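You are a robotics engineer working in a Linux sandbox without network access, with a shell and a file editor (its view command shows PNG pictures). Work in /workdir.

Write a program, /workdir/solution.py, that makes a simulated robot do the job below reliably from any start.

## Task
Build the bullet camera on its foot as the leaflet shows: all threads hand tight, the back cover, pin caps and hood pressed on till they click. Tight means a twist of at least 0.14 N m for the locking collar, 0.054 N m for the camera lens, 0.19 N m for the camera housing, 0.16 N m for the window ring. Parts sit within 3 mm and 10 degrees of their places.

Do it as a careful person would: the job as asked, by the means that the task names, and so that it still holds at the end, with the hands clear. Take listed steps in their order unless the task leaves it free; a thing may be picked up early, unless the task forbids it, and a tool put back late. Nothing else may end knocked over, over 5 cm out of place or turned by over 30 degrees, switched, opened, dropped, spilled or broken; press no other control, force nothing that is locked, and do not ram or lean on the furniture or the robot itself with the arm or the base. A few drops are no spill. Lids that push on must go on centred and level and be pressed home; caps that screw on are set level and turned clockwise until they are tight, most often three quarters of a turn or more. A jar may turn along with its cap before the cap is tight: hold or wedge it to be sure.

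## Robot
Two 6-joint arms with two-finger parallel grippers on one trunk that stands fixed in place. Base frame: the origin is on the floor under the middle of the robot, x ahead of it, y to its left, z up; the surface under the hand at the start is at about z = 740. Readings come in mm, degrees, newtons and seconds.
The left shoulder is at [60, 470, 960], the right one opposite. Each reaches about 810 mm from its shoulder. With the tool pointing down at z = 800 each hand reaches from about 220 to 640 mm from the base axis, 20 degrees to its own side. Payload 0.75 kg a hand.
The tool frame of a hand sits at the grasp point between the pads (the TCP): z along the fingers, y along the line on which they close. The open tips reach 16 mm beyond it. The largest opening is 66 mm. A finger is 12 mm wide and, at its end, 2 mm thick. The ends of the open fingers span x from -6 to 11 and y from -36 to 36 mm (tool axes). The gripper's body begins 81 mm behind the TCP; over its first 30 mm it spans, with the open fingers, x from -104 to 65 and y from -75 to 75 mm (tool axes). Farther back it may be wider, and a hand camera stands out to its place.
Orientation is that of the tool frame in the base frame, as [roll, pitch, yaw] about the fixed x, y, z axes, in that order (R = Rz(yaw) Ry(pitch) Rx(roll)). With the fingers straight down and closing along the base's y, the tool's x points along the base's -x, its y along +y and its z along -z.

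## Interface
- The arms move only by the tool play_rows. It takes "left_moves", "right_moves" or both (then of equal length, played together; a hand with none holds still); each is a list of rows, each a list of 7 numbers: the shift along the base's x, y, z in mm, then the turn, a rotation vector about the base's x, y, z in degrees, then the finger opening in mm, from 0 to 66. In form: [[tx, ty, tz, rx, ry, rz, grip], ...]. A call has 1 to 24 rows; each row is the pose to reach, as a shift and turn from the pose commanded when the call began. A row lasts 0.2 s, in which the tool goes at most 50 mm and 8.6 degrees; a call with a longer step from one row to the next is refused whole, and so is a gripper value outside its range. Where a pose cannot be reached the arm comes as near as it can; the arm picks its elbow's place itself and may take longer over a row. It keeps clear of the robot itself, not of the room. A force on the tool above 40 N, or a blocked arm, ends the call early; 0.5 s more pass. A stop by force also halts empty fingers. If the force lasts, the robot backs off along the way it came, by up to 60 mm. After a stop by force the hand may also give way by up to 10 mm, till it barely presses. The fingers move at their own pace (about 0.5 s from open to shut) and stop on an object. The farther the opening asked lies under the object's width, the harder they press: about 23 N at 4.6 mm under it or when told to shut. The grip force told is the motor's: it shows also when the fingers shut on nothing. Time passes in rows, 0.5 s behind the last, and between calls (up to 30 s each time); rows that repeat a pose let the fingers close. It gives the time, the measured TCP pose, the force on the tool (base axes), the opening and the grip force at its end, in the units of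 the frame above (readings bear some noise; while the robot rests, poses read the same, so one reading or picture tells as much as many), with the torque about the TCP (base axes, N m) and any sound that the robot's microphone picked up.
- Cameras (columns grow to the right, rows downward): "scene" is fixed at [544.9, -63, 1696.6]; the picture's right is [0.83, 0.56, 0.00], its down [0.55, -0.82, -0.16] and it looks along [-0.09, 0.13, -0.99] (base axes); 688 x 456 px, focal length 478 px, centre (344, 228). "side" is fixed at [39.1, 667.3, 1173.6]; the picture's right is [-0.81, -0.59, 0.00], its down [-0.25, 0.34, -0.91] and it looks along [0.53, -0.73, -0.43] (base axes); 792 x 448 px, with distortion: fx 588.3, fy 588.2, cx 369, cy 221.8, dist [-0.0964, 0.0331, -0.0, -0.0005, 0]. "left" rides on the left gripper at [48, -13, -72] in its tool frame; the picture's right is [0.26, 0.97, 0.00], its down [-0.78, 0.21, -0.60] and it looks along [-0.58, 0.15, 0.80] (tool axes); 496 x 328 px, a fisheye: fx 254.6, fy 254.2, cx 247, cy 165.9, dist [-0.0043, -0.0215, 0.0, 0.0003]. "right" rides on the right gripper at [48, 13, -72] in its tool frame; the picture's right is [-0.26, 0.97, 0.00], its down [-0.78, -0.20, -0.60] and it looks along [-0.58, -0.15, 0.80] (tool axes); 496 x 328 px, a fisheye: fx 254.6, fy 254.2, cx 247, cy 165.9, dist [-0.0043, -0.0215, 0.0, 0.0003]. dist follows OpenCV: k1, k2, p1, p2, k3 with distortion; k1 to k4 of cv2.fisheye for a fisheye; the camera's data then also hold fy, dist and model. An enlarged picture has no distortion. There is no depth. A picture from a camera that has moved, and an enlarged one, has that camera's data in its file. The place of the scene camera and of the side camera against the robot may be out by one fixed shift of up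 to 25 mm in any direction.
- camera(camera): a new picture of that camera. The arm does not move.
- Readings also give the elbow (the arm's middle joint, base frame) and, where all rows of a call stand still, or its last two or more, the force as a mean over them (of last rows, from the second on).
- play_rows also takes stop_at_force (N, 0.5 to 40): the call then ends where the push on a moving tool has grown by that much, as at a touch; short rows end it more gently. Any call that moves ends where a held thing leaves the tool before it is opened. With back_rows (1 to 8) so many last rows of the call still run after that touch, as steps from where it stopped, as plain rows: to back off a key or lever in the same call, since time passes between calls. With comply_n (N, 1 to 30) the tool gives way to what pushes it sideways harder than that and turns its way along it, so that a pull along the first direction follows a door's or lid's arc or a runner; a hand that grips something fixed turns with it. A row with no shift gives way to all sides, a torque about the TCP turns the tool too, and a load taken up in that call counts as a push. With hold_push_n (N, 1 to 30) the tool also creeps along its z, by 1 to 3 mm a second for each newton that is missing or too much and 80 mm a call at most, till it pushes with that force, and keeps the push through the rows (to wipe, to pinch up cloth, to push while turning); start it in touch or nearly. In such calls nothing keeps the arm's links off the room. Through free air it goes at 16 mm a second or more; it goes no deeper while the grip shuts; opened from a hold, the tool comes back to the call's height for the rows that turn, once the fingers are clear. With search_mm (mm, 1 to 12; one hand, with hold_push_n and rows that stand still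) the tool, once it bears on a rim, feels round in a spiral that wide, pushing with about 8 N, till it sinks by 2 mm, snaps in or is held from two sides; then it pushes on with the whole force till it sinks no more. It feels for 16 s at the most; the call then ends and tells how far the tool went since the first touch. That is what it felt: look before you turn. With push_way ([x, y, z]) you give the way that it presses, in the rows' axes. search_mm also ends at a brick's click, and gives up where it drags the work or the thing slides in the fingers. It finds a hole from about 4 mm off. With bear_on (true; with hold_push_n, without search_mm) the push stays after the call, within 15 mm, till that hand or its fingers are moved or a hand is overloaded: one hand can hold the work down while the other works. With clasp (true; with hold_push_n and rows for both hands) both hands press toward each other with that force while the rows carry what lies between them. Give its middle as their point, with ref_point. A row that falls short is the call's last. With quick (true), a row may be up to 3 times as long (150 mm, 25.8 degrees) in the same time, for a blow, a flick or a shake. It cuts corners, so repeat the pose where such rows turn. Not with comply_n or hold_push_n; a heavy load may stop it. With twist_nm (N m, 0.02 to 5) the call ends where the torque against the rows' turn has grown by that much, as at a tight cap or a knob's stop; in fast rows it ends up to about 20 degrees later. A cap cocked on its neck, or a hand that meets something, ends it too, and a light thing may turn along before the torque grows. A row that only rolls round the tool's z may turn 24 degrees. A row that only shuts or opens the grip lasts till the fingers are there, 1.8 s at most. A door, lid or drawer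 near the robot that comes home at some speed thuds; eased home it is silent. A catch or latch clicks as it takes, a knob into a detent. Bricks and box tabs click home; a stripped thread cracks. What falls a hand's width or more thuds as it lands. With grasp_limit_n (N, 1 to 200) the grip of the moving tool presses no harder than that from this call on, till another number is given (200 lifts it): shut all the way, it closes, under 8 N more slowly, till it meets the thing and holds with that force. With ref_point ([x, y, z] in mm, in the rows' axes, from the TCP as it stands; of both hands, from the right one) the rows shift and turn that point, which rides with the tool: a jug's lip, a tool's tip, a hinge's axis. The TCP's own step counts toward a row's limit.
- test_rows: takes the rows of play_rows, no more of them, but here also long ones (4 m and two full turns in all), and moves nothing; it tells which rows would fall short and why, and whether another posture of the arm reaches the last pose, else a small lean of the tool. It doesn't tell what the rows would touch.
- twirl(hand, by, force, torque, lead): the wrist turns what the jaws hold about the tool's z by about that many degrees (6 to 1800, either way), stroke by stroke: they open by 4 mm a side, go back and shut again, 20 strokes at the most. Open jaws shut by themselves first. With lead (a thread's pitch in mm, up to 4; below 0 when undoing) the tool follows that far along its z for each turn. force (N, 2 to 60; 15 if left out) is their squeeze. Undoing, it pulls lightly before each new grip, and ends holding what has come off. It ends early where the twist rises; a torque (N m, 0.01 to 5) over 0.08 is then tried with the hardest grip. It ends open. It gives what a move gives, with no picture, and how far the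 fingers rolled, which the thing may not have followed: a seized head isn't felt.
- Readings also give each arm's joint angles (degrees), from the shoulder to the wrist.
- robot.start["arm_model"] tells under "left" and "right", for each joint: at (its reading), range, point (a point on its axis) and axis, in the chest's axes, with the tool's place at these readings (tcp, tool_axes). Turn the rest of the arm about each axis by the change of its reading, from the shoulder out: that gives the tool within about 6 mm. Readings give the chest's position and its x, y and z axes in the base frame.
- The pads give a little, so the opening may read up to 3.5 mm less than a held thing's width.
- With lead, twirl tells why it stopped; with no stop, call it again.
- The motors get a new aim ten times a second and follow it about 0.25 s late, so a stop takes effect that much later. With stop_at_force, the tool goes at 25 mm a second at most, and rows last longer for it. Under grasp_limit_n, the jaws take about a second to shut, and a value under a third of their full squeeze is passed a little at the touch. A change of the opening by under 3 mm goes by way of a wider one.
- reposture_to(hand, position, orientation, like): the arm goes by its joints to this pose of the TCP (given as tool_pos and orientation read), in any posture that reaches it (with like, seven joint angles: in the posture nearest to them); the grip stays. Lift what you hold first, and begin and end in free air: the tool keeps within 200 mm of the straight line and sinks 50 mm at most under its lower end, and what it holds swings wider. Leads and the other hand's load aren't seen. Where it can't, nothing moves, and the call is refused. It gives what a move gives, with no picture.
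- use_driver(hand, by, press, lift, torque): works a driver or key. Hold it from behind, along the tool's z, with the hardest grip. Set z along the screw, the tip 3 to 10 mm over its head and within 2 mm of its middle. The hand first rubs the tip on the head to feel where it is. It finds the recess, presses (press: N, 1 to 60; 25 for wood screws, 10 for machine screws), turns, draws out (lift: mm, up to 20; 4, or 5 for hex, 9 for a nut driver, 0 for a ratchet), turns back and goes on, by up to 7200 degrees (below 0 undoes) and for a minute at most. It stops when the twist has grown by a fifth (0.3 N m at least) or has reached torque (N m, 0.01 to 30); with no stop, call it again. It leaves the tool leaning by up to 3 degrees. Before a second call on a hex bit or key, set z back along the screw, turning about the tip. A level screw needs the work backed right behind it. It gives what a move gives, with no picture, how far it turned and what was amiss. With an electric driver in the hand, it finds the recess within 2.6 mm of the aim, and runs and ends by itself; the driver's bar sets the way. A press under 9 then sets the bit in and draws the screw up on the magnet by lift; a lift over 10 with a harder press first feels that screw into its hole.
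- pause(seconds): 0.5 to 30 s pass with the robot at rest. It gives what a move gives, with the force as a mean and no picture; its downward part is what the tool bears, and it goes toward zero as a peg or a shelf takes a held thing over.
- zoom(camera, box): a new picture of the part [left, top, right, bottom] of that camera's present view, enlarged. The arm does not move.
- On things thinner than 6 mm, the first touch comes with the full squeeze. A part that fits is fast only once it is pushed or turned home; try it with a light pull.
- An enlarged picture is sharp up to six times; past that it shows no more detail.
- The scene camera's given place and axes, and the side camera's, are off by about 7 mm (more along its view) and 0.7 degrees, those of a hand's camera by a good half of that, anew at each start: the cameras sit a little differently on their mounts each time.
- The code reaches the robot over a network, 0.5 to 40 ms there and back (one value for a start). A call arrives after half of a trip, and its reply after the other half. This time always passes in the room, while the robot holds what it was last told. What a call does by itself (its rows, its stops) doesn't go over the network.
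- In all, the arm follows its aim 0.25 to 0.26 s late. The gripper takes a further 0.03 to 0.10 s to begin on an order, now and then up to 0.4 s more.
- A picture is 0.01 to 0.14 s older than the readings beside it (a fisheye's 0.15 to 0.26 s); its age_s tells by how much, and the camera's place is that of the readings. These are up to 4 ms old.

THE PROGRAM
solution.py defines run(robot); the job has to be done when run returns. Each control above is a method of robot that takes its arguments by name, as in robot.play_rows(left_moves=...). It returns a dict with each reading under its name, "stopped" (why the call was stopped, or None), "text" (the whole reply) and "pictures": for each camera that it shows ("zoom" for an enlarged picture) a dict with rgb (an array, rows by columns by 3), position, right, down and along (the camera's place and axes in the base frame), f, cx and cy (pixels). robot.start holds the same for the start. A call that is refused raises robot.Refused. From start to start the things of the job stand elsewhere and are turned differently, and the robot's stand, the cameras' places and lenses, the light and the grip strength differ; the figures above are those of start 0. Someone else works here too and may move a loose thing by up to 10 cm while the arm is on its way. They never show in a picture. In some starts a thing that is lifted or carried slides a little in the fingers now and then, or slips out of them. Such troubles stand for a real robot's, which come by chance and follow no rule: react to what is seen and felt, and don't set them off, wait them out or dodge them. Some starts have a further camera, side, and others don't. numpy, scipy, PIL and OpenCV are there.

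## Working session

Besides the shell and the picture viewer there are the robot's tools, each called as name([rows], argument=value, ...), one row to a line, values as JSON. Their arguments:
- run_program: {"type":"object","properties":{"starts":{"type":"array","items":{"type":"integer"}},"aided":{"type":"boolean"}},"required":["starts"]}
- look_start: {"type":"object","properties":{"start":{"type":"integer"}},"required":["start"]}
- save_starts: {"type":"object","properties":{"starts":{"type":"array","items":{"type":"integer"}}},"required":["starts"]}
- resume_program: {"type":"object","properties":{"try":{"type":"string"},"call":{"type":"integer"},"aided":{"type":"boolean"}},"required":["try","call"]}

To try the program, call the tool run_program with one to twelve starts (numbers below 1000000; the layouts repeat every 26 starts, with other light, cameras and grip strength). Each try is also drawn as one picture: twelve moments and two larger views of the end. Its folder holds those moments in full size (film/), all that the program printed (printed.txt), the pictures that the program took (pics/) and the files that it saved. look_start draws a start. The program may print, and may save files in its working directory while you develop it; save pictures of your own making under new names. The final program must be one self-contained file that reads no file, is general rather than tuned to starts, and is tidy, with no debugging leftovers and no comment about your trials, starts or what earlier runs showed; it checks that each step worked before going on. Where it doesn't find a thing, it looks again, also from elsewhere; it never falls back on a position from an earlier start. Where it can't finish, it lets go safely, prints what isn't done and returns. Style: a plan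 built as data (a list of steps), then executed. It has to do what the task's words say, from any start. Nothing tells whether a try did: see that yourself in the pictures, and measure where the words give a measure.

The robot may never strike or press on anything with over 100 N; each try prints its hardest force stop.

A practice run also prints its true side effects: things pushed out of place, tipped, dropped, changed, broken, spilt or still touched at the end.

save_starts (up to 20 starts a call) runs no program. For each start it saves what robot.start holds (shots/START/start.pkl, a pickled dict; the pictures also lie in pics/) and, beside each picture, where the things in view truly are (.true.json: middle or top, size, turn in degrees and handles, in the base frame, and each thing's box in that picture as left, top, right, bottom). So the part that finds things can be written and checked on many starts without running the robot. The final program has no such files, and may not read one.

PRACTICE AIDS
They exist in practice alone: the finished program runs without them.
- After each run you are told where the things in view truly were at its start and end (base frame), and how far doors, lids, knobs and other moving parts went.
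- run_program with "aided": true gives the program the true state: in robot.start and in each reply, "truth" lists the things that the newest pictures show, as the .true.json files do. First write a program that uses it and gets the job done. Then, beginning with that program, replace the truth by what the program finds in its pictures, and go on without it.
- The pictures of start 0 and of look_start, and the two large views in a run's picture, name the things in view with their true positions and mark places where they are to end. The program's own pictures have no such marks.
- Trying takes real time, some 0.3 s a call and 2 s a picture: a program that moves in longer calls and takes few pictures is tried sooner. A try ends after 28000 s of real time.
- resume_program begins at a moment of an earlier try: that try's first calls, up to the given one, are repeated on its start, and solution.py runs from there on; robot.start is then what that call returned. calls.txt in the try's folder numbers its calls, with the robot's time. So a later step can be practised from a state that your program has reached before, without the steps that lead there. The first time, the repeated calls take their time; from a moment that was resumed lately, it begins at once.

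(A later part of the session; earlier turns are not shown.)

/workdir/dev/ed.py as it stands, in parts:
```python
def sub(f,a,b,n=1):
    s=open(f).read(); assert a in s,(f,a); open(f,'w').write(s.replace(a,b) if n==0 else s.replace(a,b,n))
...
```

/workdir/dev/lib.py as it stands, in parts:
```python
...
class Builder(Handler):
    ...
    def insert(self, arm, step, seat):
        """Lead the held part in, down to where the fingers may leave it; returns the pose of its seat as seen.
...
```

run_program(starts=[105,108,122,131,134,148,119,110,124,107,114,121], aided=true)

```text
start 105: the program ran to its end; ended at 381 s after 226 calls; force stops 0; side effects: none; picture: runs/043_start105/film.png
truly, at the start (base frame, mm): sealing ring middle [575.0, 351.0, 760.0], turned -90.0 degrees; power board middle [485.0, 355.0, 763.0], turned -90.0 degrees; sensor board middle [395.0, 355.0, 763.0], turned -90.0 degrees; infrared board middle [395.0, 275.0, 762.0], turned -90.0 degrees; short spacer middle [345.0, 88.0, 755.0], turned 106.0 degrees; short spacer middle [523.0, 303.0, 755.0], turned 148.0 degrees; short spacer middle [339.0, 57.0, 755.0], turned -86.0 degrees; short spacer middle [305.0, 54.0, 745.0], turned -94.0 degrees; locking collar middle [580.0, 424.0, 754.0], turned -77.0 degrees; back cover middle [476.0, 25.0, 788.0], turned 92.0 degrees; camera lens middle [329.0, 20.0, 763.0], turned -37.0 degrees; pin cap middle [650.0, -144.0, 744.0], turned -95.0 degrees; pin cap middle [414.0, 146.0, 756.0], turned -96.0 degrees; camera housing middle [634.0, 95.0, 777.0], turned -98.0 degrees; window ring middle [370.0, -154.0, 758.0], turned 15.0 degrees; sun hood middle [609.0, -67.0, 773.0], turned -41.0 degrees
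truly, at the end (base frame, mm): sealing ring middle [575.0, 351.0, 760.0], turned -90.0 degrees; power board middle [485.0, 355.0, 763.0], turned -90.0 degrees; sensor board middle [395.0, 355.0, 763.0], turned -90.0 degrees; infrared board middle [395.0, 275.0, 762.0], turned -90.0 degrees; short spacer middle [345.0, 88.0, 755.0], turned 106.0 degrees; short spacer middle [523.0, 303.0, 755.0], turned 148.0 degrees; short spacer middle [339.0, 57.0, 755.0], turned -86.0 degrees; short spacer middle [305.0, 54.0, 745.0], turned -94.0 degrees; locking collar middle [580.0, 424.0, 754.0], turned -77.0 degrees; back cover middle [388.0, -39.0, 779.0], turned 40.0 degrees; camera lens middle [329.0, 20.0, 763.0], turned -37.0 degrees; pin cap middle [650.0, -144.0, 744.0], turned -95.0 degrees; pin cap middle [414.0, 146.0, 756.0], turned -96.0 degrees; camera housing middle [634.0, 95.0, 777.0], turned -98.0 degrees; window ring middle [370.0, -154.0, 758.0], turned 15.0 degrees; sun hood middle [609.0, -67.0, 773.0], turned -41.0 degrees

start 108: the program ran to its end; ended at 218 s after 134 calls; force stops 0; side effects: none; picture: runs/043_start108/film.png
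truly, at the start (base frame, mm): sealing ring middle [575.0, 301.0, 760.0], turned -90.0 degrees; power board middle [485.0, 305.0, 763.0], turned -90.0 degrees; sensor board middle [395.0, 305.0, 763.0], turned -90.0 degrees; infrared board middle [395.0, 225.0, 762.0], turned -90.0 degrees; short spacer middle [294.0, 366.0, 745.0], turned -104.0 degrees; short spacer middle [418.0, -8.0, 755.0], turned 90.0 degrees; short spacer middle [326.0, -121.0, 755.0], turned 46.0 degrees; short spacer middle [582.0, 44.0, 755.0], turned 52.0 degrees; locking collar middle [503.0, 9.0, 756.0], turned 158.0 degrees; back cover middle [291.0, 187.0, 769.0], turned 56.0 degrees; camera lens middle [679.0, -187.0, 748.0], turned -17.0 degrees; pin cap middle [312.0, 260.0, 744.0], turned -81.0 degrees; pin cap middle [626.0, -222.0, 756.0], turned -178.0 degrees; camera housing middle [305.0, -32.0, 774.0], turned -165.0 degrees; window ring middle [491.0, -72.0, 758.0], turned -3.0 degrees; sun hood middle [535.0, -210.0, 773.0], turned -4.0 degrees
truly, at the end (base frame, mm): sealing ring middle [575.0, 301.0, 760.0], turned -90.0 degrees; power board middle [485.0, 305.0, 763.0], turned -90.0 degrees; sensor board middle [395.0, 305.0, 763.0], turned -90.0 degrees; infrared board middle [395.0, 225.0, 762.0], turned -90.0 degrees; short spacer middle [294.0, 366.0, 745.0], turned -104.0 degrees; short spacer middle [418.0, -8.0, 755.0], turned 90.0 degrees; short spacer middle [326.0, -121.0, 755.0], turned 46.0 degrees; short spacer middle [590.0, -23.0, 755.0], turned 60.0 degrees; locking collar middle [503.0, 9.0, 756.0], turned 158.0 degrees; back cover middle [291.0, 187.0, 769.0], turned 56.0 degrees; camera lens middle [679.0, -187.0, 748.0], turned -17.0 degrees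; pin cap middle [312.0, 260.0, 744.0], turned -81.0 degrees; pin cap middle [626.0, -222.0, 756.0], turned -178.0 degrees; camera housing middle [305.0, -32.0, 774.0], turned -165.0 degrees; window ring middle [491.0, -72.0, 758.0], turned -3.0 degrees; sun hood middle [535.0, -210.0, 773.0], turned -4.0 degrees

start 122: the program ran to its end; ended at 167 s after 112 calls; force stops 0; side effects: none; picture: runs/043_start122/film.png
truly, at the start (base frame, mm): sealing ring middle [575.0, 151.0, 760.0], turned -90.0 degrees; power board middle [485.0, 155.0, 763.0], turned -90.0 degrees; sensor board middle [395.0, 155.0, 763.0], turned -90.0 degrees; infrared board middle [395.0, 75.0, 762.0], turned -90.0 degrees; short spacer middle [493.0, -403.0, 745.0], turned -48.0 degrees; locking collar middle [455.0, -87.0, 756.0], turned -102.0 degrees; back cover middle [433.0, 238.0, 778.0], turned 83.0 degrees; camera lens middle [542.0, -373.0, 763.0], turned -88.0 degrees; pin cap middle [437.0, 82.0, 756.0], turned 178.0 degrees; pin cap middle [344.0, -109.0, 756.0], turned -46.0 degrees; camera housing middle [575.0, 10.0, 777.0], turned -7.0 degrees; window ring middle [566.0, -253.0, 758.0], turned 13.0 degrees; sun hood middle [327.0, -201.0, 773.0], turned 158.0 degrees; camera kit board middle [480.0, -80.0, 752.0], turned -90.0 degrees; camera foot middle [530.0, -80.0, 771.0], turned -90.0 degrees
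truly, at the end (base frame, mm): sealing ring middle [575.0, 151.0, 760.0], turned -90.0 degrees; power board middle [485.0, 155.0, 763.0], turned -90.0 degrees; sensor board middle [395.0, 155.0, 763.0], turned -90.0 degrees; infrared board middle [395.0, 75.0, 762.0], turned -90.0 degrees; short spacer middle [612.0, -46.0, 755.0], turned 77.0 degrees; short spacer middle [650.0, -63.0, 744.0], turned -93.0 degrees; locking collar middle [455.0, -87.0, 756.0], turned -102.0 degrees; back cover middle [433.0, 238.0, 778.0], turned 83.0 degrees; camera lens middle [542.0, -373.0, 763.0], turned -88.0 degrees; pin cap middle [437.0, 82.0, 756.0], turned 178.0 degrees; pin cap middle [344.0, -109.0, 756.0], turned -46.0 degrees; camera housing middle [575.0, 10.0, 777.0], turned -7.0 degrees; window ring middle [566.0, -253.0, 758.0], turned 13.0 degrees; sun hood middle [327.0, -201.0, 773.0], turned 158.0 degrees; camera foot middle [530.0, -80.0, 771.0], turned -90.0 degrees; camera kit board middle [480.0, -80.0, 752.0], turned -90.0 degrees

start 131: the program ran to its end; ended at 245 s after 153 calls; force stops 0; side effects: none; picture: runs/043_start131/film.png
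truly, at the start (base frame, mm): sealing ring middle [575.0, 351.0, 760.0], turned -90.0 degrees; power board middle [485.0, 355.0, 763.0], turned -90.0 degrees; sensor board middle [395.0, 355.0, 763.0], turned -90.0 degrees; infrared board middle [395.0, 275.0, 762.0], turned -90.0 degrees; short spacer middle [345.0, 88.0, 755.0], turned 106.0 degrees; short spacer middle [523.0, 303.0, 755.0], turned 148.0 degrees; short spacer middle [339.0, 57.0, 755.0], turned -86.0 degrees; short spacer middle [305.0, 54.0, 745.0], turned -94.0 degrees; locking collar middle [580.0, 424.0, 754.0], turned -77.0 degrees; back cover middle [476.0, 25.0, 788.0], turned 92.0 degrees; camera lens middle [329.0, 20.0, 763.0], turned -37.0 degrees; pin cap middle [650.0, -144.0, 744.0], turned -95.0 degrees; pin cap middle [414.0, 146.0, 756.0], turned -96.0 degrees; camera housing middle [634.0, 95.0, 777.0], turned -98.0 degrees; window ring middle [370.0, -154.0, 758.0], turned 15.0 degrees; sun hood middle [609.0, -67.0, 773.0], turned -41.0 degrees
truly, at the end (base frame, mm): sealing ring middle [575.0, 351.0, 760.0], turned -90.0 degrees; power board middle [485.0, 355.0, 763.0], turned -90.0 degrees; sensor board middle [395.0, 355.0, 763.0], turned -90.0 degrees; infrared board middle [395.0, 275.0, 762.0], turned -90.0 degrees; short spacer middle [345.0, 88.0, 755.0], turned 106.0 degrees; short spacer middle [523.0, 303.0, 755.0], turned 148.0 degrees; short spacer middle [339.0, 57.0, 755.0], turned -86.0 degrees; short spacer middle [305.0, 54.0, 745.0], turned -94.0 degrees; locking collar middle [580.0, 424.0, 754.0], turned -77.0 degrees; back cover middle [476.0, 25.0, 788.0], turned 92.0 degrees; camera lens middle [329.0, 20.0, 763.0], turned -37.0 degrees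; pin cap middle [650.0, -144.0, 744.0], turned -95.0 degrees; pin cap middle [414.0, 146.0, 756.0], turned -96.0 degrees; camera housing middle [634.0, 95.0, 777.0], turned -98.0 degrees; window ring middle [370.0, -154.0, 758.0], turned 15.0 degrees; sun hood middle [609.0, -67.0, 773.0], turned -41.0 degrees

start 134: the program ran to its end; ended at 227 s after 135 calls; force stops 0; side effects: none; picture: runs/043_start134/film.png
truly, at the start (base frame, mm): sealing ring middle [575.0, 301.0, 760.0], turned -90.0 degrees; power board middle [485.0, 305.0, 763.0], turned -90.0 degrees; sensor board middle [395.0, 305.0, 763.0], turned -90.0 degrees; infrared board middle [395.0, 225.0, 762.0], turned -90.0 degrees; short spacer middle [294.0, 366.0, 745.0], turned -104.0 degrees; short spacer middle [418.0, -8.0, 755.0], turned 90.0 degrees; short spacer middle [326.0, -121.0, 755.0], turned 46.0 degrees; short spacer middle [582.0, 44.0, 755.0], turned 52.0 degrees; locking collar middle [503.0, 9.0, 756.0], turned 158.0 degrees; back cover middle [291.0, 187.0, 769.0], turned 56.0 degrees; camera lens middle [679.0, -187.0, 748.0], turned -17.0 degrees; pin cap middle [312.0, 260.0, 744.0], turned -81.0 degrees; pin cap middle [626.0, -222.0, 756.0], turned -178.0 degrees; camera housing middle [305.0, -32.0, 774.0], turned -165.0 degrees; window ring middle [491.0, -72.0, 758.0], turned -3.0 degrees; sun hood middle [535.0, -210.0, 773.0], turned -4.0 degrees
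truly, at the end (base frame, mm): sealing ring middle [575.0, 301.0, 760.0], turned -90.0 degrees; power board middle [485.0, 305.0, 763.0], turned -90.0 degrees; sensor board middle [395.0, 305.0, 763.0], turned -90.0 degrees; infrared board middle [395.0, 225.0, 762.0], turned -90.0 degrees; short spacer middle [294.0, 366.0, 745.0], turned -104.0 degrees; short spacer middle [418.0, -8.0, 755.0], turned 90.0 degrees; short spacer middle [326.0, -121.0, 755.0], turned 46.0 degrees; short spacer middle [582.0, 44.0, 755.0], turned 52.0 degrees; locking collar middle [503.0, 9.0, 756.0], turned 158.0 degrees; back cover middle [291.0, 187.0, 769.0], turned 56.0 degrees; camera lens middle [679.0, -187.0, 748.0], turned -17.0 degrees; pin cap middle [626.0, -222.0, 756.0], turned -178.0 degrees; camera housing middle [305.0, -32.0, 774.0], turned -165.0 degrees; window ring middle [491.0, -72.0, 758.0], turned -3.0 degrees; sun hood middle [535.0, -210.0, 773.0], turned -4.0 degrees; camera foot middle [530.0, 70.0, 771.0], turned -90.0 degrees

start 148: the program ran to its end; ended at 424 s after 277 calls; force stops 0; side effects: none; picture: runs/043_start148/film.png
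truly, at the start (base frame, mm): sealing ring middle [575.0, 151.0, 760.0], turned -90.0 degrees; power board middle [485.0, 155.0, 763.0], turned -90.0 degrees; sensor board middle [395.0, 155.0, 763.0], turned -90.0 degrees; infrared board middle [395.0, 75.0, 762.0], turned -90.0 degrees; short spacer middle [612.0, -46.0, 755.0], turned 77.0 degrees; short spacer middle [650.0, -63.0, 744.0], turned -93.0 degrees; short spacer middle [647.0, -201.0, 745.0], turned -21.0 degrees; short spacer middle [493.0, -403.0, 745.0], turned -48.0 degrees; locking collar middle [455.0, -87.0, 756.0], turned -102.0 degrees; back cover middle [433.0, 238.0, 778.0], turned 83.0 degrees; camera lens middle [542.0, -373.0, 763.0], turned -88.0 degrees; pin cap middle [437.0, 82.0, 756.0], turned 178.0 degrees; pin cap middle [344.0, -109.0, 756.0], turned -46.0 degrees; camera housing middle [575.0, 10.0, 777.0], turned -7.0 degrees; window ring middle [566.0, -253.0, 758.0], turned 13.0 degrees; sun hood middle [327.0, -201.0, 773.0], turned 158.0 degrees
truly, at the end (base frame, mm): sealing ring middle [575.0, 151.0, 760.0], turned -90.0 degrees; power board middle [485.0, 155.0, 763.0], turned -90.0 degrees; sensor board middle [395.0, 155.0, 763.0], turned -90.0 degrees; infrared board middle [395.0, 75.0, 762.0], turned -90.0 degrees; short spacer middle [612.0, -46.0, 755.0], turned 77.0 degrees; short spacer middle [650.0, -63.0, 744.0], turned -93.0 degrees; short spacer middle [647.0, -201.0, 745.0], turned -21.0 degrees; short spacer middle [493.0, -403.0, 745.0], turned -48.0 degrees; locking collar middle [455.0, -87.0, 756.0], turned -102.0 degrees; back cover middle [433.0, 238.0, 778.0], turned 83.0 degrees; camera lens middle [542.0, -373.0, 763.0], turned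 -88.0 degrees; pin cap middle [437.0, 82.0, 756.0], turned 178.0 degrees; pin cap middle [344.0, -109.0, 756.0], turned -46.0 degrees; camera housing middle [575.0, 10.0, 777.0], turned -7.0 degrees; window ring middle [584.0, -211.0, 758.0], turned 11.0 degrees; sun hood middle [327.0, -201.0, 773.0], turned 158.0 degrees

start 119: the program ran to its end; ended at 171 s after 112 calls; force stops 0; side effects: none; picture: runs/043_start119/film.png
truly, at the start (base frame, mm): sealing ring middle [575.0, 251.0, 760.0], turned -90.0 degrees; power board middle [485.0, 255.0, 763.0], turned -90.0 degrees; sensor board middle [395.0, 255.0, 763.0], turned -90.0 degrees; infrared board middle [395.0, 175.0, 762.0], turned -90.0 degrees; short spacer middle [293.0, 100.0, 745.0], turned -100.0 degrees; short spacer middle [612.0, 49.0, 755.0], turned 43.0 degrees; short spacer middle [307.0, 238.0, 744.0], turned -88.0 degrees; locking collar middle [361.0, 89.0, 756.0], turned 136.0 degrees; back cover middle [582.0, 112.0, 788.0], turned 6.0 degrees; camera lens middle [619.0, -207.0, 763.0], turned 95.0 degrees; pin cap middle [455.0, -158.0, 756.0], turned 35.0 degrees; pin cap middle [332.0, -97.0, 756.0], turned -107.0 degrees; camera housing middle [539.0, -147.0, 777.0], turned 19.0 degrees; window ring middle [440.0, 75.0, 758.0], turned -103.0 degrees; sun hood middle [540.0, -261.0, 773.0], turned 95.0 degrees; camera kit board middle [480.0, 20.0, 752.0], turned -90.0 degrees
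truly, at the end (base frame, mm): sealing ring middle [575.0, 251.0, 760.0], turned -90.0 degrees; power board middle [485.0, 255.0, 763.0], turned -90.0 degrees; sensor board middle [395.0, 255.0, 763.0], turned -90.0 degrees; infrared board middle [395.0, 175.0, 762.0], turned -90.0 degrees; short spacer middle [650.0, 269.0, 745.0], turned 21.0 degrees; short spacer middle [293.0, 100.0, 745.0], turned -100.0 degrees; short spacer middle [612.0, 49.0, 755.0], turned 43.0 degrees; short spacer middle [307.0, 238.0, 744.0], turned -88.0 degrees; locking collar middle [361.0, 89.0, 756.0], turned 136.0 degrees; back cover middle [582.0, 112.0, 788.0], turned 6.0 degrees; camera lens middle [619.0, -207.0, 763.0], turned 95.0 degrees; pin cap middle [455.0, -158.0, 756.0], turned 35.0 degrees; pin cap middle [332.0, -97.0, 756.0], turned -107.0 degrees; camera housing middle [539.0, -147.0, 777.0], turned 19.0 degrees; window ring middle [440.0, 75.0, 758.0], turned -103.0 degrees; sun hood middle [540.0, -261.0, 773.0], turned 95.0 degrees

start 110: the program ran to its end; ended at 168 s after 104 calls; force stops 0; side effects: none; picture: runs/043_start110/film.png
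truly, at the start (base frame, mm): sealing ring middle [625.0, 201.0, 760.0], turned -90.0 degrees; power board middle [535.0, 205.0, 763.0], turned -90.0 degrees; sensor board middle [445.0, 205.0, 763.0], turned -90.0 degrees; infrared board middle [445.0, 125.0, 762.0], turned -90.0 degrees; short spacer middle [645.0, 262.0, 755.0], turned -156.0 degrees; short spacer middle [383.0, -284.0, 755.0], turned -85.0 degrees; short spacer middle [530.0, -337.0, 744.0], turned 148.0 degrees; short spacer middle [446.0, -164.0, 755.0], turned -80.0 degrees; locking collar middle [366.0, -187.0, 754.0], turned -105.0 degrees; back cover middle [364.0, 3.0, 778.0], turned 88.0 degrees; camera lens middle [659.0, -199.0, 763.0], turned 89.0 degrees; pin cap middle [520.0, -27.0, 756.0], turned -14.0 degrees; pin cap middle [468.0, 52.0, 756.0], turned -128.0 degrees; camera housing middle [444.0, -296.0, 777.0], turned 88.0 degrees; window ring middle [361.0, -92.0, 755.0], turned -173.0 degrees; sun hood middle [614.0, -288.0, 773.0], turned 91.0 degrees
truly, at the end (base frame, mm): sealing ring middle [625.0, 201.0, 760.0], turned -90.0 degrees; power board middle [535.0, 205.0, 763.0], turned -90.0 degrees; sensor board middle [445.0, 205.0, 763.0], turned -90.0 degrees; infrared board middle [445.0, 125.0, 762.0], turned -90.0 degrees; short spacer middle [645.0, 262.0, 755.0], turned -156.0 degrees; short spacer middle [383.0, -284.0, 755.0], turned -85.0 degrees; short spacer middle [530.0, -337.0, 744.0], turned 148.0 degrees; short spacer middle [446.0, -164.0, 755.0], turned -80.0 degrees; locking collar middle [366.0, -187.0, 754.0], turned -105.0 degrees; back cover middle [364.0, 3.0, 778.0], turned 88.0 degrees; camera lens middle [659.0, -199.0, 763.0],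 turned 89.0 degrees; pin cap middle [520.0, -27.0, 756.0], turned -14.0 degrees; pin cap middle [468.0, 52.0, 756.0], turned -128.0 degrees; camera housing middle [444.0, -296.0, 777.0], turned 88.0 degrees; window ring middle [361.0, -92.0, 755.0], turned -173.0 degrees; sun hood middle [614.0, -288.0, 773.0], turned 91.0 degrees

start 124: the program ran to its end; ended at 180 s after 109 calls; force stops 0; side effects: none; picture: runs/043_start124/film.png
truly, at the start (base frame, mm): sealing ring middle [575.0, 151.0, 760.0], turned -90.0 degrees; power board middle [485.0, 155.0, 763.0], turned -90.0 degrees; sensor board middle [395.0, 155.0, 763.0], turned -90.0 degrees; infrared board middle [395.0, 75.0, 762.0], turned -90.0 degrees; short spacer middle [336.0, -98.0, 755.0], turned 150.0 degrees; short spacer middle [614.0, -61.0, 755.0], turned -4.0 degrees; short spacer middle [437.0, 86.0, 755.0], turned -144.0 degrees; short spacer middle [537.0, -153.0, 755.0], turned 127.0 degrees; locking collar middle [305.0, -173.0, 751.0], turned -59.0 degrees; back cover middle [587.0, 48.0, 788.0], turned -113.0 degrees; camera lens middle [423.0, -131.0, 763.0], turned -124.0 degrees; pin cap middle [455.0, -366.0, 756.0], turned -23.0 degrees; pin cap middle [333.0, 62.0, 756.0], turned -78.0 degrees; camera housing middle [343.0, -278.0, 777.0], turned 122.0 degrees; window ring middle [542.0, -355.0, 758.0], turned 27.0 degrees; sun hood middle [625.0, -184.0, 773.0], turned 96.0 degrees
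truly, at the end (base frame, mm): sealing ring middle [575.0, 151.0, 760.0], turned -90.0 degrees; power board middle [485.0, 155.0, 763.0], turned -90.0 degrees; sensor board middle [395.0, 155.0, 763.0], turned -90.0 degrees; infrared board middle [395.0, 75.0, 762.0], turned -90.0 degrees; short spacer middle [336.0, -98.0, 755.0], turned 150.0 degrees; short spacer middle [614.0, -61.0, 755.0], turned -4.0 degrees; short spacer middle [437.0, 86.0, 755.0], turned -144.0 degrees; short spacer middle [537.0, -153.0, 755.0], turned 127.0 degrees; locking collar middle [305.0, -173.0, 751.0], turned -59.0 degrees; back cover middle [587.0, 48.0, 788.0], turned -113.0 degrees; camera lens middle [423.0, -131.0, 763.0], turned -124.0 degrees; pin cap middle [455.0, -366.0, 756.0], turned -23.0 degrees; pin cap middle [333.0, 62.0, 756.0], turned -78.0 degrees; camera housing middle [343.0, -278.0, 777.0], turned 122.0 degrees; window ring middle [542.0, -355.0, 758.0], turned 27.0 degrees; sun hood middle [625.0, -184.0, 773.0], turned 96.0 degrees

start 107: the program ran to its end; ended at 174 s after 119 calls; force stops 0; side effects: none; picture: runs/043_start107/film.png
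truly, at the start (base frame, mm): sealing ring middle [575.0, 251.0, 760.0], turned -90.0 degrees; power board middle [485.0, 255.0, 763.0], turned -90.0 degrees; sensor board middle [395.0, 255.0, 763.0], turned -90.0 degrees; infrared board middle [395.0, 175.0, 762.0], turned -90.0 degrees; short spacer middle [294.0, 153.0, 745.0], turned -26.0 degrees; short spacer middle [497.0, -133.0, 755.0], turned -38.0 degrees; short spacer middle [582.0, -42.0, 755.0], turned 41.0 degrees; short spacer middle [636.0, -177.0, 755.0], turned 92.0 degrees; locking collar middle [444.0, -142.0, 756.0], turned -36.0 degrees; back cover middle [565.0, 177.0, 788.0], turned -13.0 degrees; camera lens middle [533.0, -149.0, 763.0], turned 87.0 degrees; pin cap middle [610.0, -182.0, 756.0], turned 170.0 degrees; pin cap middle [538.0, -290.0, 744.0], turned 179.0 degrees; camera housing middle [598.0, -108.0, 777.0], turned -19.0 degrees; window ring middle [367.0, -233.0, 758.0], turned 95.0 degrees; sun hood middle [418.0, 50.0, 773.0], turned -137.0 degrees
truly, at the end (base frame, mm): sealing ring middle [575.0, 251.0, 760.0], turned -90.0 degrees; power board middle [485.0, 255.0, 763.0], turned -90.0 degrees; sensor board middle [395.0, 255.0, 763.0], turned -90.0 degrees; infrared board middle [395.0, 175.0, 762.0], turned -90.0 degrees; short spacer middle [294.0, 153.0, 745.0], turned -26.0 degrees; short spacer middle [497.0, -133.0, 755.0], turned -38.0 degrees; short spacer middle [582.0, -42.0, 755.0], turned 41.0 degrees; short spacer middle [636.0, -177.0, 755.0], turned 92.0 degrees; locking collar middle [444.0, -142.0, 756.0], turned -36.0 degrees; back cover middle [565.0, 177.0, 788.0], turned -13.0 degrees; camera lens middle [533.0, -149.0, 763.0], turned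 87.0 degrees; pin cap middle [610.0, -182.0, 756.0], turned 170.0 degrees; pin cap middle [538.0, -290.0, 744.0], turned 179.0 degrees; camera housing middle [598.0, -108.0, 777.0], turned -19.0 degrees; window ring middle [367.0, -233.0, 758.0], turned 95.0 degrees; sun hood middle [418.0, 50.0, 773.0], turned -137.0 degrees

start 114: the program ran to its end; ended at 218 s after 128 calls; force stops 0; side effects: none; picture: runs/043_start114/film.png
truly, at the start (base frame, mm): sealing ring middle [575.0, 251.0, 760.0], turned -90.0 degrees; power board middle [485.0, 255.0, 763.0], turned -90.0 degrees; sensor board middle [395.0, 255.0, 763.0], turned -90.0 degrees; infrared board middle [395.0, 175.0, 762.0], turned -90.0 degrees; short spacer middle [412.0, -189.0, 755.0], turned 82.0 degrees; short spacer middle [290.0, 278.0, 745.0], turned -32.0 degrees; short spacer middle [352.0, 139.0, 755.0], turned -94.0 degrees; short spacer middle [296.0, 102.0, 745.0], turned 93.0 degrees; locking collar middle [506.0, 316.0, 756.0], turned 74.0 degrees; back cover middle [620.0, 59.0, 788.0], turned -38.0 degrees; camera lens middle [516.0, -75.0, 763.0], turned 77.0 degrees; pin cap middle [309.0, -155.0, 744.0], turned 113.0 degrees; pin cap middle [303.0, -111.0, 746.0], turned -7.0 degrees; camera housing middle [619.0, -66.0, 777.0], turned 13.0 degrees; window ring middle [384.0, -254.0, 758.0], turned 66.0 degrees; sun hood middle [387.0, 43.0, 773.0], turned 177.0 degrees
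truly, at the end (base frame, mm): sealing ring middle [575.0, 251.0, 760.0], turned -90.0 degrees; power board middle [485.0, 255.0, 763.0], turned -90.0 degrees; sensor board middle [395.0, 255.0, 763.0], turned -90.0 degrees; infrared board middle [395.0, 175.0, 762.0], turned -90.0 degrees; short spacer middle [412.0, -189.0, 755.0], turned 82.0 degrees; short spacer middle [290.0, 278.0, 745.0], turned -32.0 degrees; short spacer middle [352.0, 139.0, 755.0], turned -94.0 degrees; short spacer middle [296.0, 102.0, 745.0], turned 93.0 degrees; locking collar middle [506.0, 316.0, 756.0], turned 74.0 degrees; back cover middle [620.0, 59.0, 788.0], turned -38.0 degrees; camera lens middle [516.0, -75.0, 763.0], turned 77.0 degrees; pin cap middle [309.0, -155.0, 744.0], turned 113.0 degrees; pin cap middle [303.0, -111.0, 746.0], turned -7.0 degrees; camera housing middle [619.0, -66.0, 777.0], turned 13.0 degrees; window ring middle [384.0, -254.0, 758.0], turned 66.0 degrees; sun hood middle [387.0, 43.0, 773.0], turned 177.0 degrees

start 121: the program ran to its end; ended at 587 s after 351 calls; force stops 0; side effects: none; picture: runs/043_start121/film.png
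truly, at the start (base frame, mm): sealing ring middle [575.0, 151.0, 760.0], turned -90.0 degrees; power board middle [485.0, 155.0, 763.0], turned -90.0 degrees; sensor board middle [395.0, 155.0, 763.0], turned -90.0 degrees; infrared board middle [395.0, 75.0, 762.0], turned -90.0 degrees; short spacer middle [413.0, 253.0, 745.0], turned -147.0 degrees; short spacer middle [436.0, -359.0, 755.0], turned 124.0 degrees; short spacer middle [291.0, 146.0, 745.0], turned -115.0 degrees; short spacer middle [481.0, -364.0, 755.0], turned 81.0 degrees; locking collar middle [309.0, -147.0, 752.0], turned -131.0 degrees; back cover middle [298.0, -56.0, 778.0], turned 9.0 degrees; camera lens middle [609.0, -56.0, 763.0], turned 14.0 degrees; pin cap middle [326.0, 12.0, 756.0], turned -153.0 degrees; pin cap middle [605.0, -115.0, 756.0], turned 148.0 degrees; camera housing middle [597.0, -227.0, 777.0], turned 80.0 degrees; window ring middle [304.0, -230.0, 754.0], turned 46.0 degrees; sun hood middle [495.0, -283.0, 773.0], turned -10.0 degrees
truly, at the end (base frame, mm): sealing ring middle [575.0, 151.0, 760.0], turned -90.0 degrees; power board middle [485.0, 155.0, 763.0], turned -90.0 degrees; sensor board middle [395.0, 155.0, 763.0], turned -90.0 degrees; infrared board middle [395.0, 75.0, 762.0], turned -90.0 degrees; short spacer middle [413.0, 253.0, 745.0], turned -147.0 degrees; short spacer middle [436.0, -359.0, 755.0], turned 124.0 degrees; short spacer middle [291.0, 146.0, 745.0], turned -115.0 degrees; short spacer middle [481.0, -364.0, 755.0], turned 81.0 degrees; locking collar middle [309.0, -147.0, 752.0], turned -131.0 degrees; back cover middle [298.0, -56.0, 778.0], turned 9.0 degrees; camera lens middle [609.0, -56.0, 763.0], turned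 14.0 degrees; pin cap middle [326.0, 12.0, 756.0], turned -153.0 degrees; pin cap middle [605.0, -115.0, 756.0], turned 148.0 degrees; camera housing middle [597.0, -227.0, 777.0], turned 80.0 degrees; window ring middle [304.0, -230.0, 754.0], turned 46.0 degrees; sun hood middle [495.0, -283.0, 773.0], turned -10.0 degrees
```

```bash
cd /workdir; tail -15 runs/043_start110/log.txt | cut -c1-220; for d in runs/043_start*; do echo $d $(tail -2 $d/log.txt | cut -c1-150); done
```

```text
                           ~~~~~~~~~^^^^^^^^^^^
  File "solution.py", line 2499, in carry_out
    builder.clear_ahead()
    ~~~~~~~~~~~~~~~~~~~^^
  File "solution.py", line 2221, in clear_ahead
    if self.pick(leg):
       ~~~~~~~~~^^^^^
  File "solution.py", line 1876, in pick
    self.close_look(arm, part)
    ~~~~~~~~~~~~~~~^^^^^^^^^^^
  File "solution.py", line 1860, in close_look
    quality, T = fits[fits[-1][0] > fits[0][0] + 0.08]
                 ~~~~^^^^^^^^^^^^^^^^^^^^^^^^^^^^^^^^^
TypeError: list indices must be integers or slices, not numpy.bool

runs/043_start105 TypeError: list indices must be integers or slices, not numpy.bool
runs/043_start107 TypeError: list indices must be integers or slices, not numpy.bool
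runs/043_start108 TypeError: list indices must be integers or slices, not numpy.bool
runs/043_start110 TypeError: list indices must be integers or slices, not numpy.bool
runs/043_start114 TypeError: list indices must be integers or slices, not numpy.bool
runs/043_start119 TypeError: list indices must be integers or slices, not numpy.bool
runs/043_start121 TypeError: list indices must be integers or slices, not numpy.bool
runs/043_start122 TypeError: list indices must be integers or slices, not numpy.bool
runs/043_start124 TypeError: list indices must be integers or slices, not numpy.bool
runs/043_start131 TypeError: list indices must be integers or slices, not numpy.bool
runs/043_start134 TypeError: list indices must be integers or slices, not numpy.bool
runs/043_start148 TypeError: list indices must be integers or slices, not numpy.bool
```

```bash
cd /workdir; cat > /tmp/e2.py <<'EOF'
import sys; sys.path.insert(0,'dev')
from ed import *
sub('src/k3_handling.py', "            quality, T = fits[fits[-1][0] > fits[0][0] + 0.08]\n", "            quality, T = fits[-1] if fits[-1][0] > fits[0][0] + 0.08 else fits[0]\n")
EOF
python /tmp/e2.py; diff -u /tmp/src_042 src | grep -v '^ ' | cut -c1-200; cat dev/replay.py; python -c "import numpy; print(numpy.__version__)"; grep -n '\] \* (\|\] \* bool\|\] \* int\|\[:1 + \|\[None if\|\[0 if' src/*.py | cut -c1-190
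```

```text
diff -u /tmp/src_042/c_parts.py src/c_parts.py
--- /tmp/src_042/c_parts.py	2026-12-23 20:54:12.592971153 +0000
+++ src/c_parts.py	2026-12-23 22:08:07.945640299 +0000
@@ -6,6 +6,7 @@
+LETTERING = (-200, 0), (8, 80)              # the middle and half the size of the mat's lettering, which looks like spacers
diff -u /tmp/src_042/h_arm.py src/h_arm.py
--- /tmp/src_042/h_arm.py	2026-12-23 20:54:12.593122935 +0000
+++ src/h_arm.py	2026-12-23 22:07:32.815310131 +0000
@@ -16,6 +16,10 @@
+class Unclear(Trouble):
+    """A picture does not show how a part is held."""
+
+
diff -u /tmp/src_042/i_bench.py src/i_bench.py
--- /tmp/src_042/i_bench.py	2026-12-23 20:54:12.593071761 +0000
+++ src/i_bench.py	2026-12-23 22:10:00.419546621 +0000
@@ -7,7 +7,8 @@
-    lying: tuple = (90,)                    # how far it is tilted when it has fallen over
+    fallen: tuple = (90,)                   # how far it may be tilted when it has fallen over
+    lying: float = 90                       # how far it is tilted when it is laid down to be turned over
@@ -16,12 +17,20 @@
+BOARD = dict(symmetry=1, fallen=(180,), lying=78, squeeze=18)
-    "power": Kind(-0.5, 44.6, "green yellow", 1, squeeze=18), "sensor": Kind(-0.5, 44.6, "blue", 1, squeeze=18),
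-    "infrared": Kind(-0.5, 44.6, "red", 1, squeeze=18), "seal": Kind(1, 56, "orange red"),
-    "cover": Kind(36.5, 49.4, "white", 2, lying=(47, 118), detour=12), "housing": Kind(42, 56, "white"), "hood": Kind(19, 62, "white", 1),
-    "window": Kind(12.5, 56, "dark"), "lens": Kind(20, 16, "dark"), "collar": Kind(7, 29.8, "dark white"),
-    "cap": Kind(8.5, 9, "yellow", count=2), "spacer": Kind(7.5, 9, "white", count=4),
+    "power": Kind(-0.5, 44.6, "green yellow", **BOARD),
+    "sensor": Kind(-0.5, 44.6, "blue", **BOARD),
+    "infrared": Kind(-0.5, 44.6, "red", **BOARD),
+    "seal": Kind(1, 56, "orange red", fallen=()),
+    "cover": Kind(36.5, 49.4, "white", symmetry=2, fallen=(118,), lying=47, detour=12),
+    "housing": Kind(42, 56, "white"),
+    "hood": Kind(19, 62, "white", symmetry=1, fallen=(90, 197)),
+    "window": Kind(12.5, 56, "dark", fallen=(90, 180)),
+    "lens": Kind(20, 16, "dark", fallen=(90, 180)),
+    "collar": Kind(7, 29.8, "dark white"),
+    "cap": Kind(8.5, 9, "yellow", count=2, fallen=(90, 180)),
+    "spacer": Kind(7.5, 9, "white", count=4),
@@ -98,6 +107,9 @@
+    def under(self, points):
+        return self.heights[self.cells(points)]
+
@@ -114,3 +126,6 @@
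+
+
+BARE = Terrain([])
diff -u /tmp/src_042/j_planning.py src/j_planning.py
--- /tmp/src_042/j_planning.py	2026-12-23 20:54:12.593088224 +0000
+++ src/j_planning.py	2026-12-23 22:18:21.752314483 +0000
@@ -1,7 +1,7 @@
-TILTS, YAWS = np.arange(-55, 126, 5), np.arange(0, 360, 10)
+TILTS, YAWS = np.arange(-180, 180, 5), np.arange(0, 360, 10)
@@ -47,8 +47,9 @@
-    costs = np.array([np.maximum(strain(arm, poses), 0.5 * strain(arm, lift(rise) @ poses)) for arm in arms])
-    costs += np.where(lean < 58, (lean / 38) ** 2 + 6 * poses[..., 2, 1] ** 2, np.inf)
+    costs, steep = np.full((len(arms), *lean.shape), np.inf), poses[lean < 58]
+    costs[:, lean < 58] = [np.maximum(strain(arm, steep), 0.5 * strain(arm, lift(rise) @ steep)) for arm in arms]
+    costs += (lean / 38) ** 2 + 6 * poses[..., 2, 1] ** 2
diff -u /tmp/src_042/j_seeing.py src/j_seeing.py
--- /tmp/src_042/j_seeing.py	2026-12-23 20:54:12.593051860 +0000
+++ src/j_seeing.py	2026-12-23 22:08:07.944937179 +0000
@@ -71,18 +71,17 @@
-    rings = [(0, 1), (12, 8), (24, 12), (36, 16), (48, 16), (KINDS[kind].lying[-1], 20)]
-    if KINDS[kind].width < 20:
-        rings = [(0, 1), (25, 6), (90, 9)] if kind == "spacer" else [(0, 1), (25, 6), (90, 18), (180, 1)]
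+    leaning = [(25, 6)] if KINDS[kind].width < 20 else [(12, 8), (24, 12), (36, 16), (48, 16)]
+    rings = [(0, 1), *leaning, *[(tilt, 1 if tilt == 180 else 9 if kind == "spacer" else 18) for tilt in KINDS[kind].fallen]]
-    """The origins of a part that is turned by R and rests on the ground with its middle over those places."""
+    """The origins of a part that is turned by R and rests on the table, the mat or a fixture, with its middle over those places."""
-    heights = (ground(places[:, None] + points) - points[:, 2]).max(1)
+    heights = (BARE.under(places[:, None] + points) - points[:, 2]).max(1)
@@ -145,7 +144,7 @@
-        sigma = spread((1.5, 0.4, 1.5, 2.5 if kind in BOARDS else 1, 1 if small else 3, 1), start, pads)
+        sigma = spread((1.5, 0.4, 1.5, 2.5 if kind in STANDS else 1, 1 if small else 3, 1), start, pads)
@@ -155,7 +154,7 @@
-        pivots += [a * np.cross(pads[:3, 1], T[:3, 2]) for a in (-5, 5, -10, 10) if kind in BOARDS]
+        pivots += [a * np.cross(pads[:3, 1], T[:3, 2]) for a in (-5, 5, -10, 10) if kind in STANDS]
@@ -215,6 +214,10 @@
+def on_lettering(T):
+    return (np.abs(T[:2, 3] - LETTERING[0]) < LETTERING[1]).all()
+
+
@@ -229,7 +232,7 @@
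-                for quality, T in sorted(results, key=lambda result: -result[0]):
+                for quality, T in sorted(results, key=lambda result: 0.2 * on_lettering(result[1]) - result[0]):
diff -u /tmp/src_042/k2_finding.py src/k2_finding.py
--- /tmp/src_042/k2_finding.py	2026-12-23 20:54:12.593158616 +0000
+++ src/k2_finding.py	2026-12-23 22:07:32.815920390 +0000
@@ -65,8 +65,8 @@
-    def inspect(self, part):
-        """Settle from two close pictures how a part lies; returns whether it is there at all."""
+    def inspect(self, part, strays=()):
+        """Settle from two close pictures how a part lies, there or shifted by one of the strays; returns whether it shows at all."""
@@ -76,7 +76,6 @@
-            strays = [10 * rot(UP * yaw)[:, 0] for yaw in range(0, 360, 60) if part.rolls]
@@ -85,6 +84,12 @@
+    def follow_up(self, part):
+        """Find a part that may have rolled or toppled since it was let go."""
+        step = 7 + 0.3 * KINDS[part.kind].width
+        if not self.inspect(part, [ring * step * rot(UP * yaw)[:, 0] for ring in (1, 2) for yaw in range(0, 360, 60 // ring)]):
+            raise Lost(f"the {part.kind} has rolled away")
+
@@ -104,12 +109,13 @@
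-        for _ in range(4):
+        for _ in range(5):
-            wrong = [part for part in doubted if not self.inspect(part)]
-            self.parts, mistaken = [p for p in self.parts if p not in wrong], mistaken + wrong
+            wrong = {part: Part(part.kind, part.T) for part in doubted}
+            wrong = {part: first for part, first in wrong.items() if not self.inspect(part)}
+            self.parts, mistaken = [p for p in self.parts if p not in wrong], [*mistaken, *wrong.values()]
diff -u /tmp/src_042/k3_handling.py src/k3_handling.py
--- /tmp/src_042/k3_handling.py	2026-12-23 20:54:12.593175873 +0000
+++ src/k3_handling.py	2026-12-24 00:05:26.064396630 +0000
@@ -32,12 +32,16 @@
-        """The poses in which a part can be laid down to be taken anew, the upright ones first."""
-        if part.kind in STANDS:
-            return [pose(STANDS[part.kind])]
-        turns = [np.eye(3)] + [rot(rot(UP * yaw)[:, 0] * KINDS[part.kind].lying[0]) for yaw in range(0, 360, 45)]
+        """The poses in which a part can be laid down to be taken anew, the upright ones first.
+
+        A board that lies on its back is let go nearly on edge, a little over the mat, so that it falls onto its feet.
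+        """
+        stand = [pose(STANDS[part.kind])] if part.kind in STANDS else []
+        turns = [np.eye(3)] * (not stand)
+        if not stand or part.T[2, 2] < 0:
+            turns += [rot(rot(UP * yaw)[:, 0] * KINDS[part.kind].lying) for yaw in range(0, 360, 45)]
-        return [pose(origin, R) for R in turns for origin in rested(part.kind, R, spots)] if len(spots) else []
+        return stand + [pose(origin + 12 * UP * len(stand), R) for R in turns if len(spots) for origin in rested(part.kind, R, spots)]
@@ -87,7 +91,7 @@
-        if part.rolls and start.costs.min() > 7:
+        if part.rolls and length(part.kind) < 15 and start.costs.min() > 7:
@@ -96,8 +100,10 @@
+        starts = [part.T] + [end_for_end(part.kind, part.T)] * (180 in KINDS[part.kind].fallen)
-            quality, T = polish(part.kind, [view], part.T, (3, 3, 0.7), 0.5 if upright else 2, self.screens(part), search)
+            fits = [polish(part.kind, [view], T, (3, 3, 0.7), 0.5 if upright else 2, self.screens(part), search) for T in starts]
+            quality, T = fits[-1] if fits[-1][0] > fits[0][0] + 0.08 else fits[0]
@@ -133,7 +139,8 @@
-        if arm.settle(point, across=0.8, band=(-0.9, 0.9)):
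+        arm.settle(point, across=0.8, band=(-0.9, 0.9))
+        if norm(arm.miss(point)[:2]) < 1.5 and abs(arm.miss(point)[2]) < 2.5:
@@ -153,10 +160,10 @@
-        paths[..., :3, 3] += ways * np.array([-radius - 2.5, 0, 20, 45, 70])[:, None, None]
+        paths[..., :3, 3] += ways * np.array([-radius - 2.5, 0, 20, 40, 60])[:, None, None]
-            costs[:, terrain.above(part.middle + 70 * ways, margin) < 0] += cost
+            costs[:, terrain.above(part.middle + 60 * ways, margin) < 0] += cost
@@ -173,23 +180,22 @@
-        for distance in range(2, 78, 3):
+        for distance in range(2, 66, 3):
-        part.T = pose((apply(arm.T, tip) + radius * way - part.middle) * (1, 1, 0)) @ part.T
+        part.T = pose((apply(arm.T, tip) - part.middle) * (1, 1, 0)) @ part.T
-        if not self.inspect(part):
-            raise Lost(f"the {part.kind} has rolled away")
+        self.follow_up(part)
-    def measure_held(self, arm, views):
-        """Find from pictures how the part sits in the fingers."""
+    def measure_held(self, arm, views, least=0.3):
+        """Find from pictures how the part sits in the fingers; at least that share of its edges has to show."""
-        if found.share < 0.3:
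-            raise Trouble(f"the {part.kind} does not sit in the fingers as it should")
+        if found.share < least:
+            raise Unclear(f"the {part.kind} does not sit in the fingers as it should")
@@ -209,21 +215,22 @@
-        self.travel(arm, lift(14) @ goal @ inv(arm.hold))
+        size = max(KINDS[part.kind].width, length(part.kind))
+        self.travel(arm, lift(12 + size / 4) @ goal @ inv(arm.hold))
-        middle = apply(arm.T @ arm.hold, UP * length(part.kind) / 2)
-        with contextlib.suppress(Trouble):
-            self.measure_held(arm, [arm.view(middle, 16 + 0.55 * max(KINDS[part.kind].width, length(part.kind)))])
-        if within_limits(arm, goal @ inv(arm.hold), 4):
-            arm.glide(lift(5) @ goal @ inv(arm.hold))
+        view = arm.view(apply(arm.T @ arm.hold, UP * length(part.kind) / 2), 16 + 0.55 * size)
+        with contextlib.suppress(Unclear):
+            self.measure_held(arm, [view], 0.5)
+            if within_limits(arm, goal @ inv(arm.hold), 4):
+                arm.glide(lift(5) @ goal @ inv(arm.hold))
-            arm.settle(goal[:3, 3] + 4 * UP, point, across=0.8, band=(-2, 2))
+            arm.settle(np.r_[goal[:2, 3], apply(arm.T, point)[2] - 1], point, across=0.8, band=(-2, 2))
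-        if goal[2, 2] < 0.99 and not self.inspect(part):
-            raise Lost(f"the {part.kind} has rolled away")
+        if goal[2, 2] < 0.99:
+            self.follow_up(part)
diff -u /tmp/src_042/l_fitting.py src/l_fitting.py
--- /tmp/src_042/l_fitting.py	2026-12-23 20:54:12.593029413 +0000
+++ src/l_fitting.py	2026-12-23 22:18:21.756716164 +0000
@@ -184,7 +184,8 @@
-                    legs += [(freed + leg.cost, leg)] * int(np.isfinite(leg.cost))
+                    if np.isfinite(leg.cost) and norm((leg.goal - other.T)[:2, 3]) > 25:
+                        legs.append((freed + leg.cost, leg))
diff -u /tmp/src_042/m_plan.py src/m_plan.py
--- /tmp/src_042/m_plan.py	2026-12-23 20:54:12.593143908 +0000
+++ src/m_plan.py	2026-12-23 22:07:32.816047541 +0000
@@ -4,7 +4,7 @@
-    Step("seal", "slide", seat=56, entry=64.5, free=61.5, onto=BODY, slack=0.5),
+    Step("seal", "slide", seat=56, entry=66, free=63, onto=BODY, slack=0.5),
"""replay.py RUNDIR [cur] : run that try's solution (or the present one) on its recorded replies, in /tmp/rp_startN"""
import sys,os,pickle,glob,cv2,shutil
class End(BaseException): pass
class Replay:
    class Refused(Exception): pass
    def __init__(s,d,hook=None):
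        s.d=d; s.calls=[]; s.i=0; s.hook=hook
        with open(d+'/calls.pkl','rb') as h:
            while True:
                try: s.calls.append(pickle.load(h))
                except EOFError: break
        s.files=[f for f in sorted(glob.glob(d+'/pics/*.png'),key=lambda f:int(os.path.basename(f).split('_')[0])) if '/000_' not in f]
        s.start=s.fill(0,pickle.load(open(d+'/start.pkl','rb')))
    def fill(s,n,r):
        r=dict(r); r['pictures']={c:dict(p) for c,p in r['pictures'].items()}
        for c,p in r['pictures'].items():
            f=s.files.pop(0) if n else f'{s.d}/pics/000_{c}.png'; assert c in f,(n,c,f); p['rgb']=cv2.imread(f)[...,::-1].copy()
        return r
    def __getattr__(s,name):
        def call(**kw):
            if s.i>=len(s.calls): raise End('end of record')
            n,nm,k,r=s.calls[s.i]; s.i+=1
            if nm!=name: raise End(f'call {n}: {name} instead of {nm}')
            if s.hook: s.hook(n)
            return s.fill(n,r)
        return call
def module(d,cur=False):
    import types
    w='/tmp/rp_start'+d.split('start')[-1]; shutil.rmtree(w,True); os.makedirs(w); os.chdir(w)
    f='/workdir/solution.py' if cur else d+'/solution.py'; m=types.ModuleType('sol'); sys.modules['sol']=m
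    exec(compile(open(f).read(),f,'exec'),m.__dict__); return m
if __name__=='__main__':
    d='/workdir/runs/'+sys.argv[1]; m=module(d,len(sys.argv)>2)
    try: m.run(Replay(d))
    except End as e: print(e)
2.3.5
src/b_shapes.py:83:            self.line(*ends, (np.eye(3)[u] * (2 * i - 1), np.eye(3)[v] * (2 * j - 1)), crease)
src/d_vision.py:115:        return pixels, along[:, ::-1] * (1, -1)
src/d_vision.py:120:        sideways = normals[:, ::-1] * (1, -1)
src/h_arm.py:114:        square = swing(T[:3, 2], T[:3, 2] * ((1, 0, 1) if sides else (0, 1, 0)))
src/h_arm.py:115:        self.held, self.span, self.hold = part, span, pose(T[:3, 3] * (1, 0, 1), square @ T[:3, :3]) @ inv(middle)
src/h_arm.py:168:            shifts = (seeds[:, None] + spread * CHANCE[:400 // len(seeds), :3] * (1, 1, 2)).reshape(-1, 3)
src/h_arm.py:208:            aside = sweep * rot(UP * (across + 160 * stalls))[:, 0] * (stalls > 0)
src/j_planning.py:60:        shifts = 0.7 * up[:, None] * tools[:, :3, 2] * (1, 1, 0) * (T[2, 2] > 0.9)
src/j_planning.py:89:        T = pose(4 * unit((arm.model.base - T)[:3, 3] * (1, 1, 0))) @ T
src/j_seeing.py:61:    shades = KINDS[kind].shades + [COLOURS.index("dark")] * (kind in ("housing", "hood"))
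src/j_seeing.py:62:    steps = [np.rint(rot(UP * a)[:2, 0] * (radius + 2)).astype(int) for a in range(0, 180, 30)]
src/j_seeing.py:63:    for layer in shares[:1 + (length(kind) > 15) + (length(kind) > 40)]:
src/j_seeing.py:131:    found = fit(shape, views, T, sigma, search, others, reaches=(8, 6, 4, 3, 2, 2)[0 if near else 1:])
src/j_seeing.py:198:    others = [(p.shape, p.T) for p in parts if norm(p.middle - place) < 90] + [(SHAPES["kit"], pose())] * bool(ground(place, -10))
src/k1_bench.py:29:        return near + [(SHAPES["kit"], pose())] * bool(parts[-1].points[:, 2].min() < -3)
src/k1_bench.py:70:        for roll in (0, -2.5, 2.5, -5, 5)[:1 + 4 * (search > 20)]:
src/k3_handling.py:40:        turns = [np.eye(3)] * (not stand)
src/k3_handling.py:103:        starts = [part.T] + [end_for_end(part.kind, part.T)] * (180 in KINDS[part.kind].fallen)
src/k3_handling.py:161:        ways = np.vstack([unit(tools[:, :3, 1] * (1, 1, 0)) @ rot(UP * yaw) for yaw in (-7, 7, 173, 187)])
src/l_fitting.py:169:            for T in [part.T] + [end_for_end(part.kind, part.T)] * int(alike):
src/l_fitting.py:211:                shut_in += [part] * (not np.isfinite(legs[-1].cost))
```

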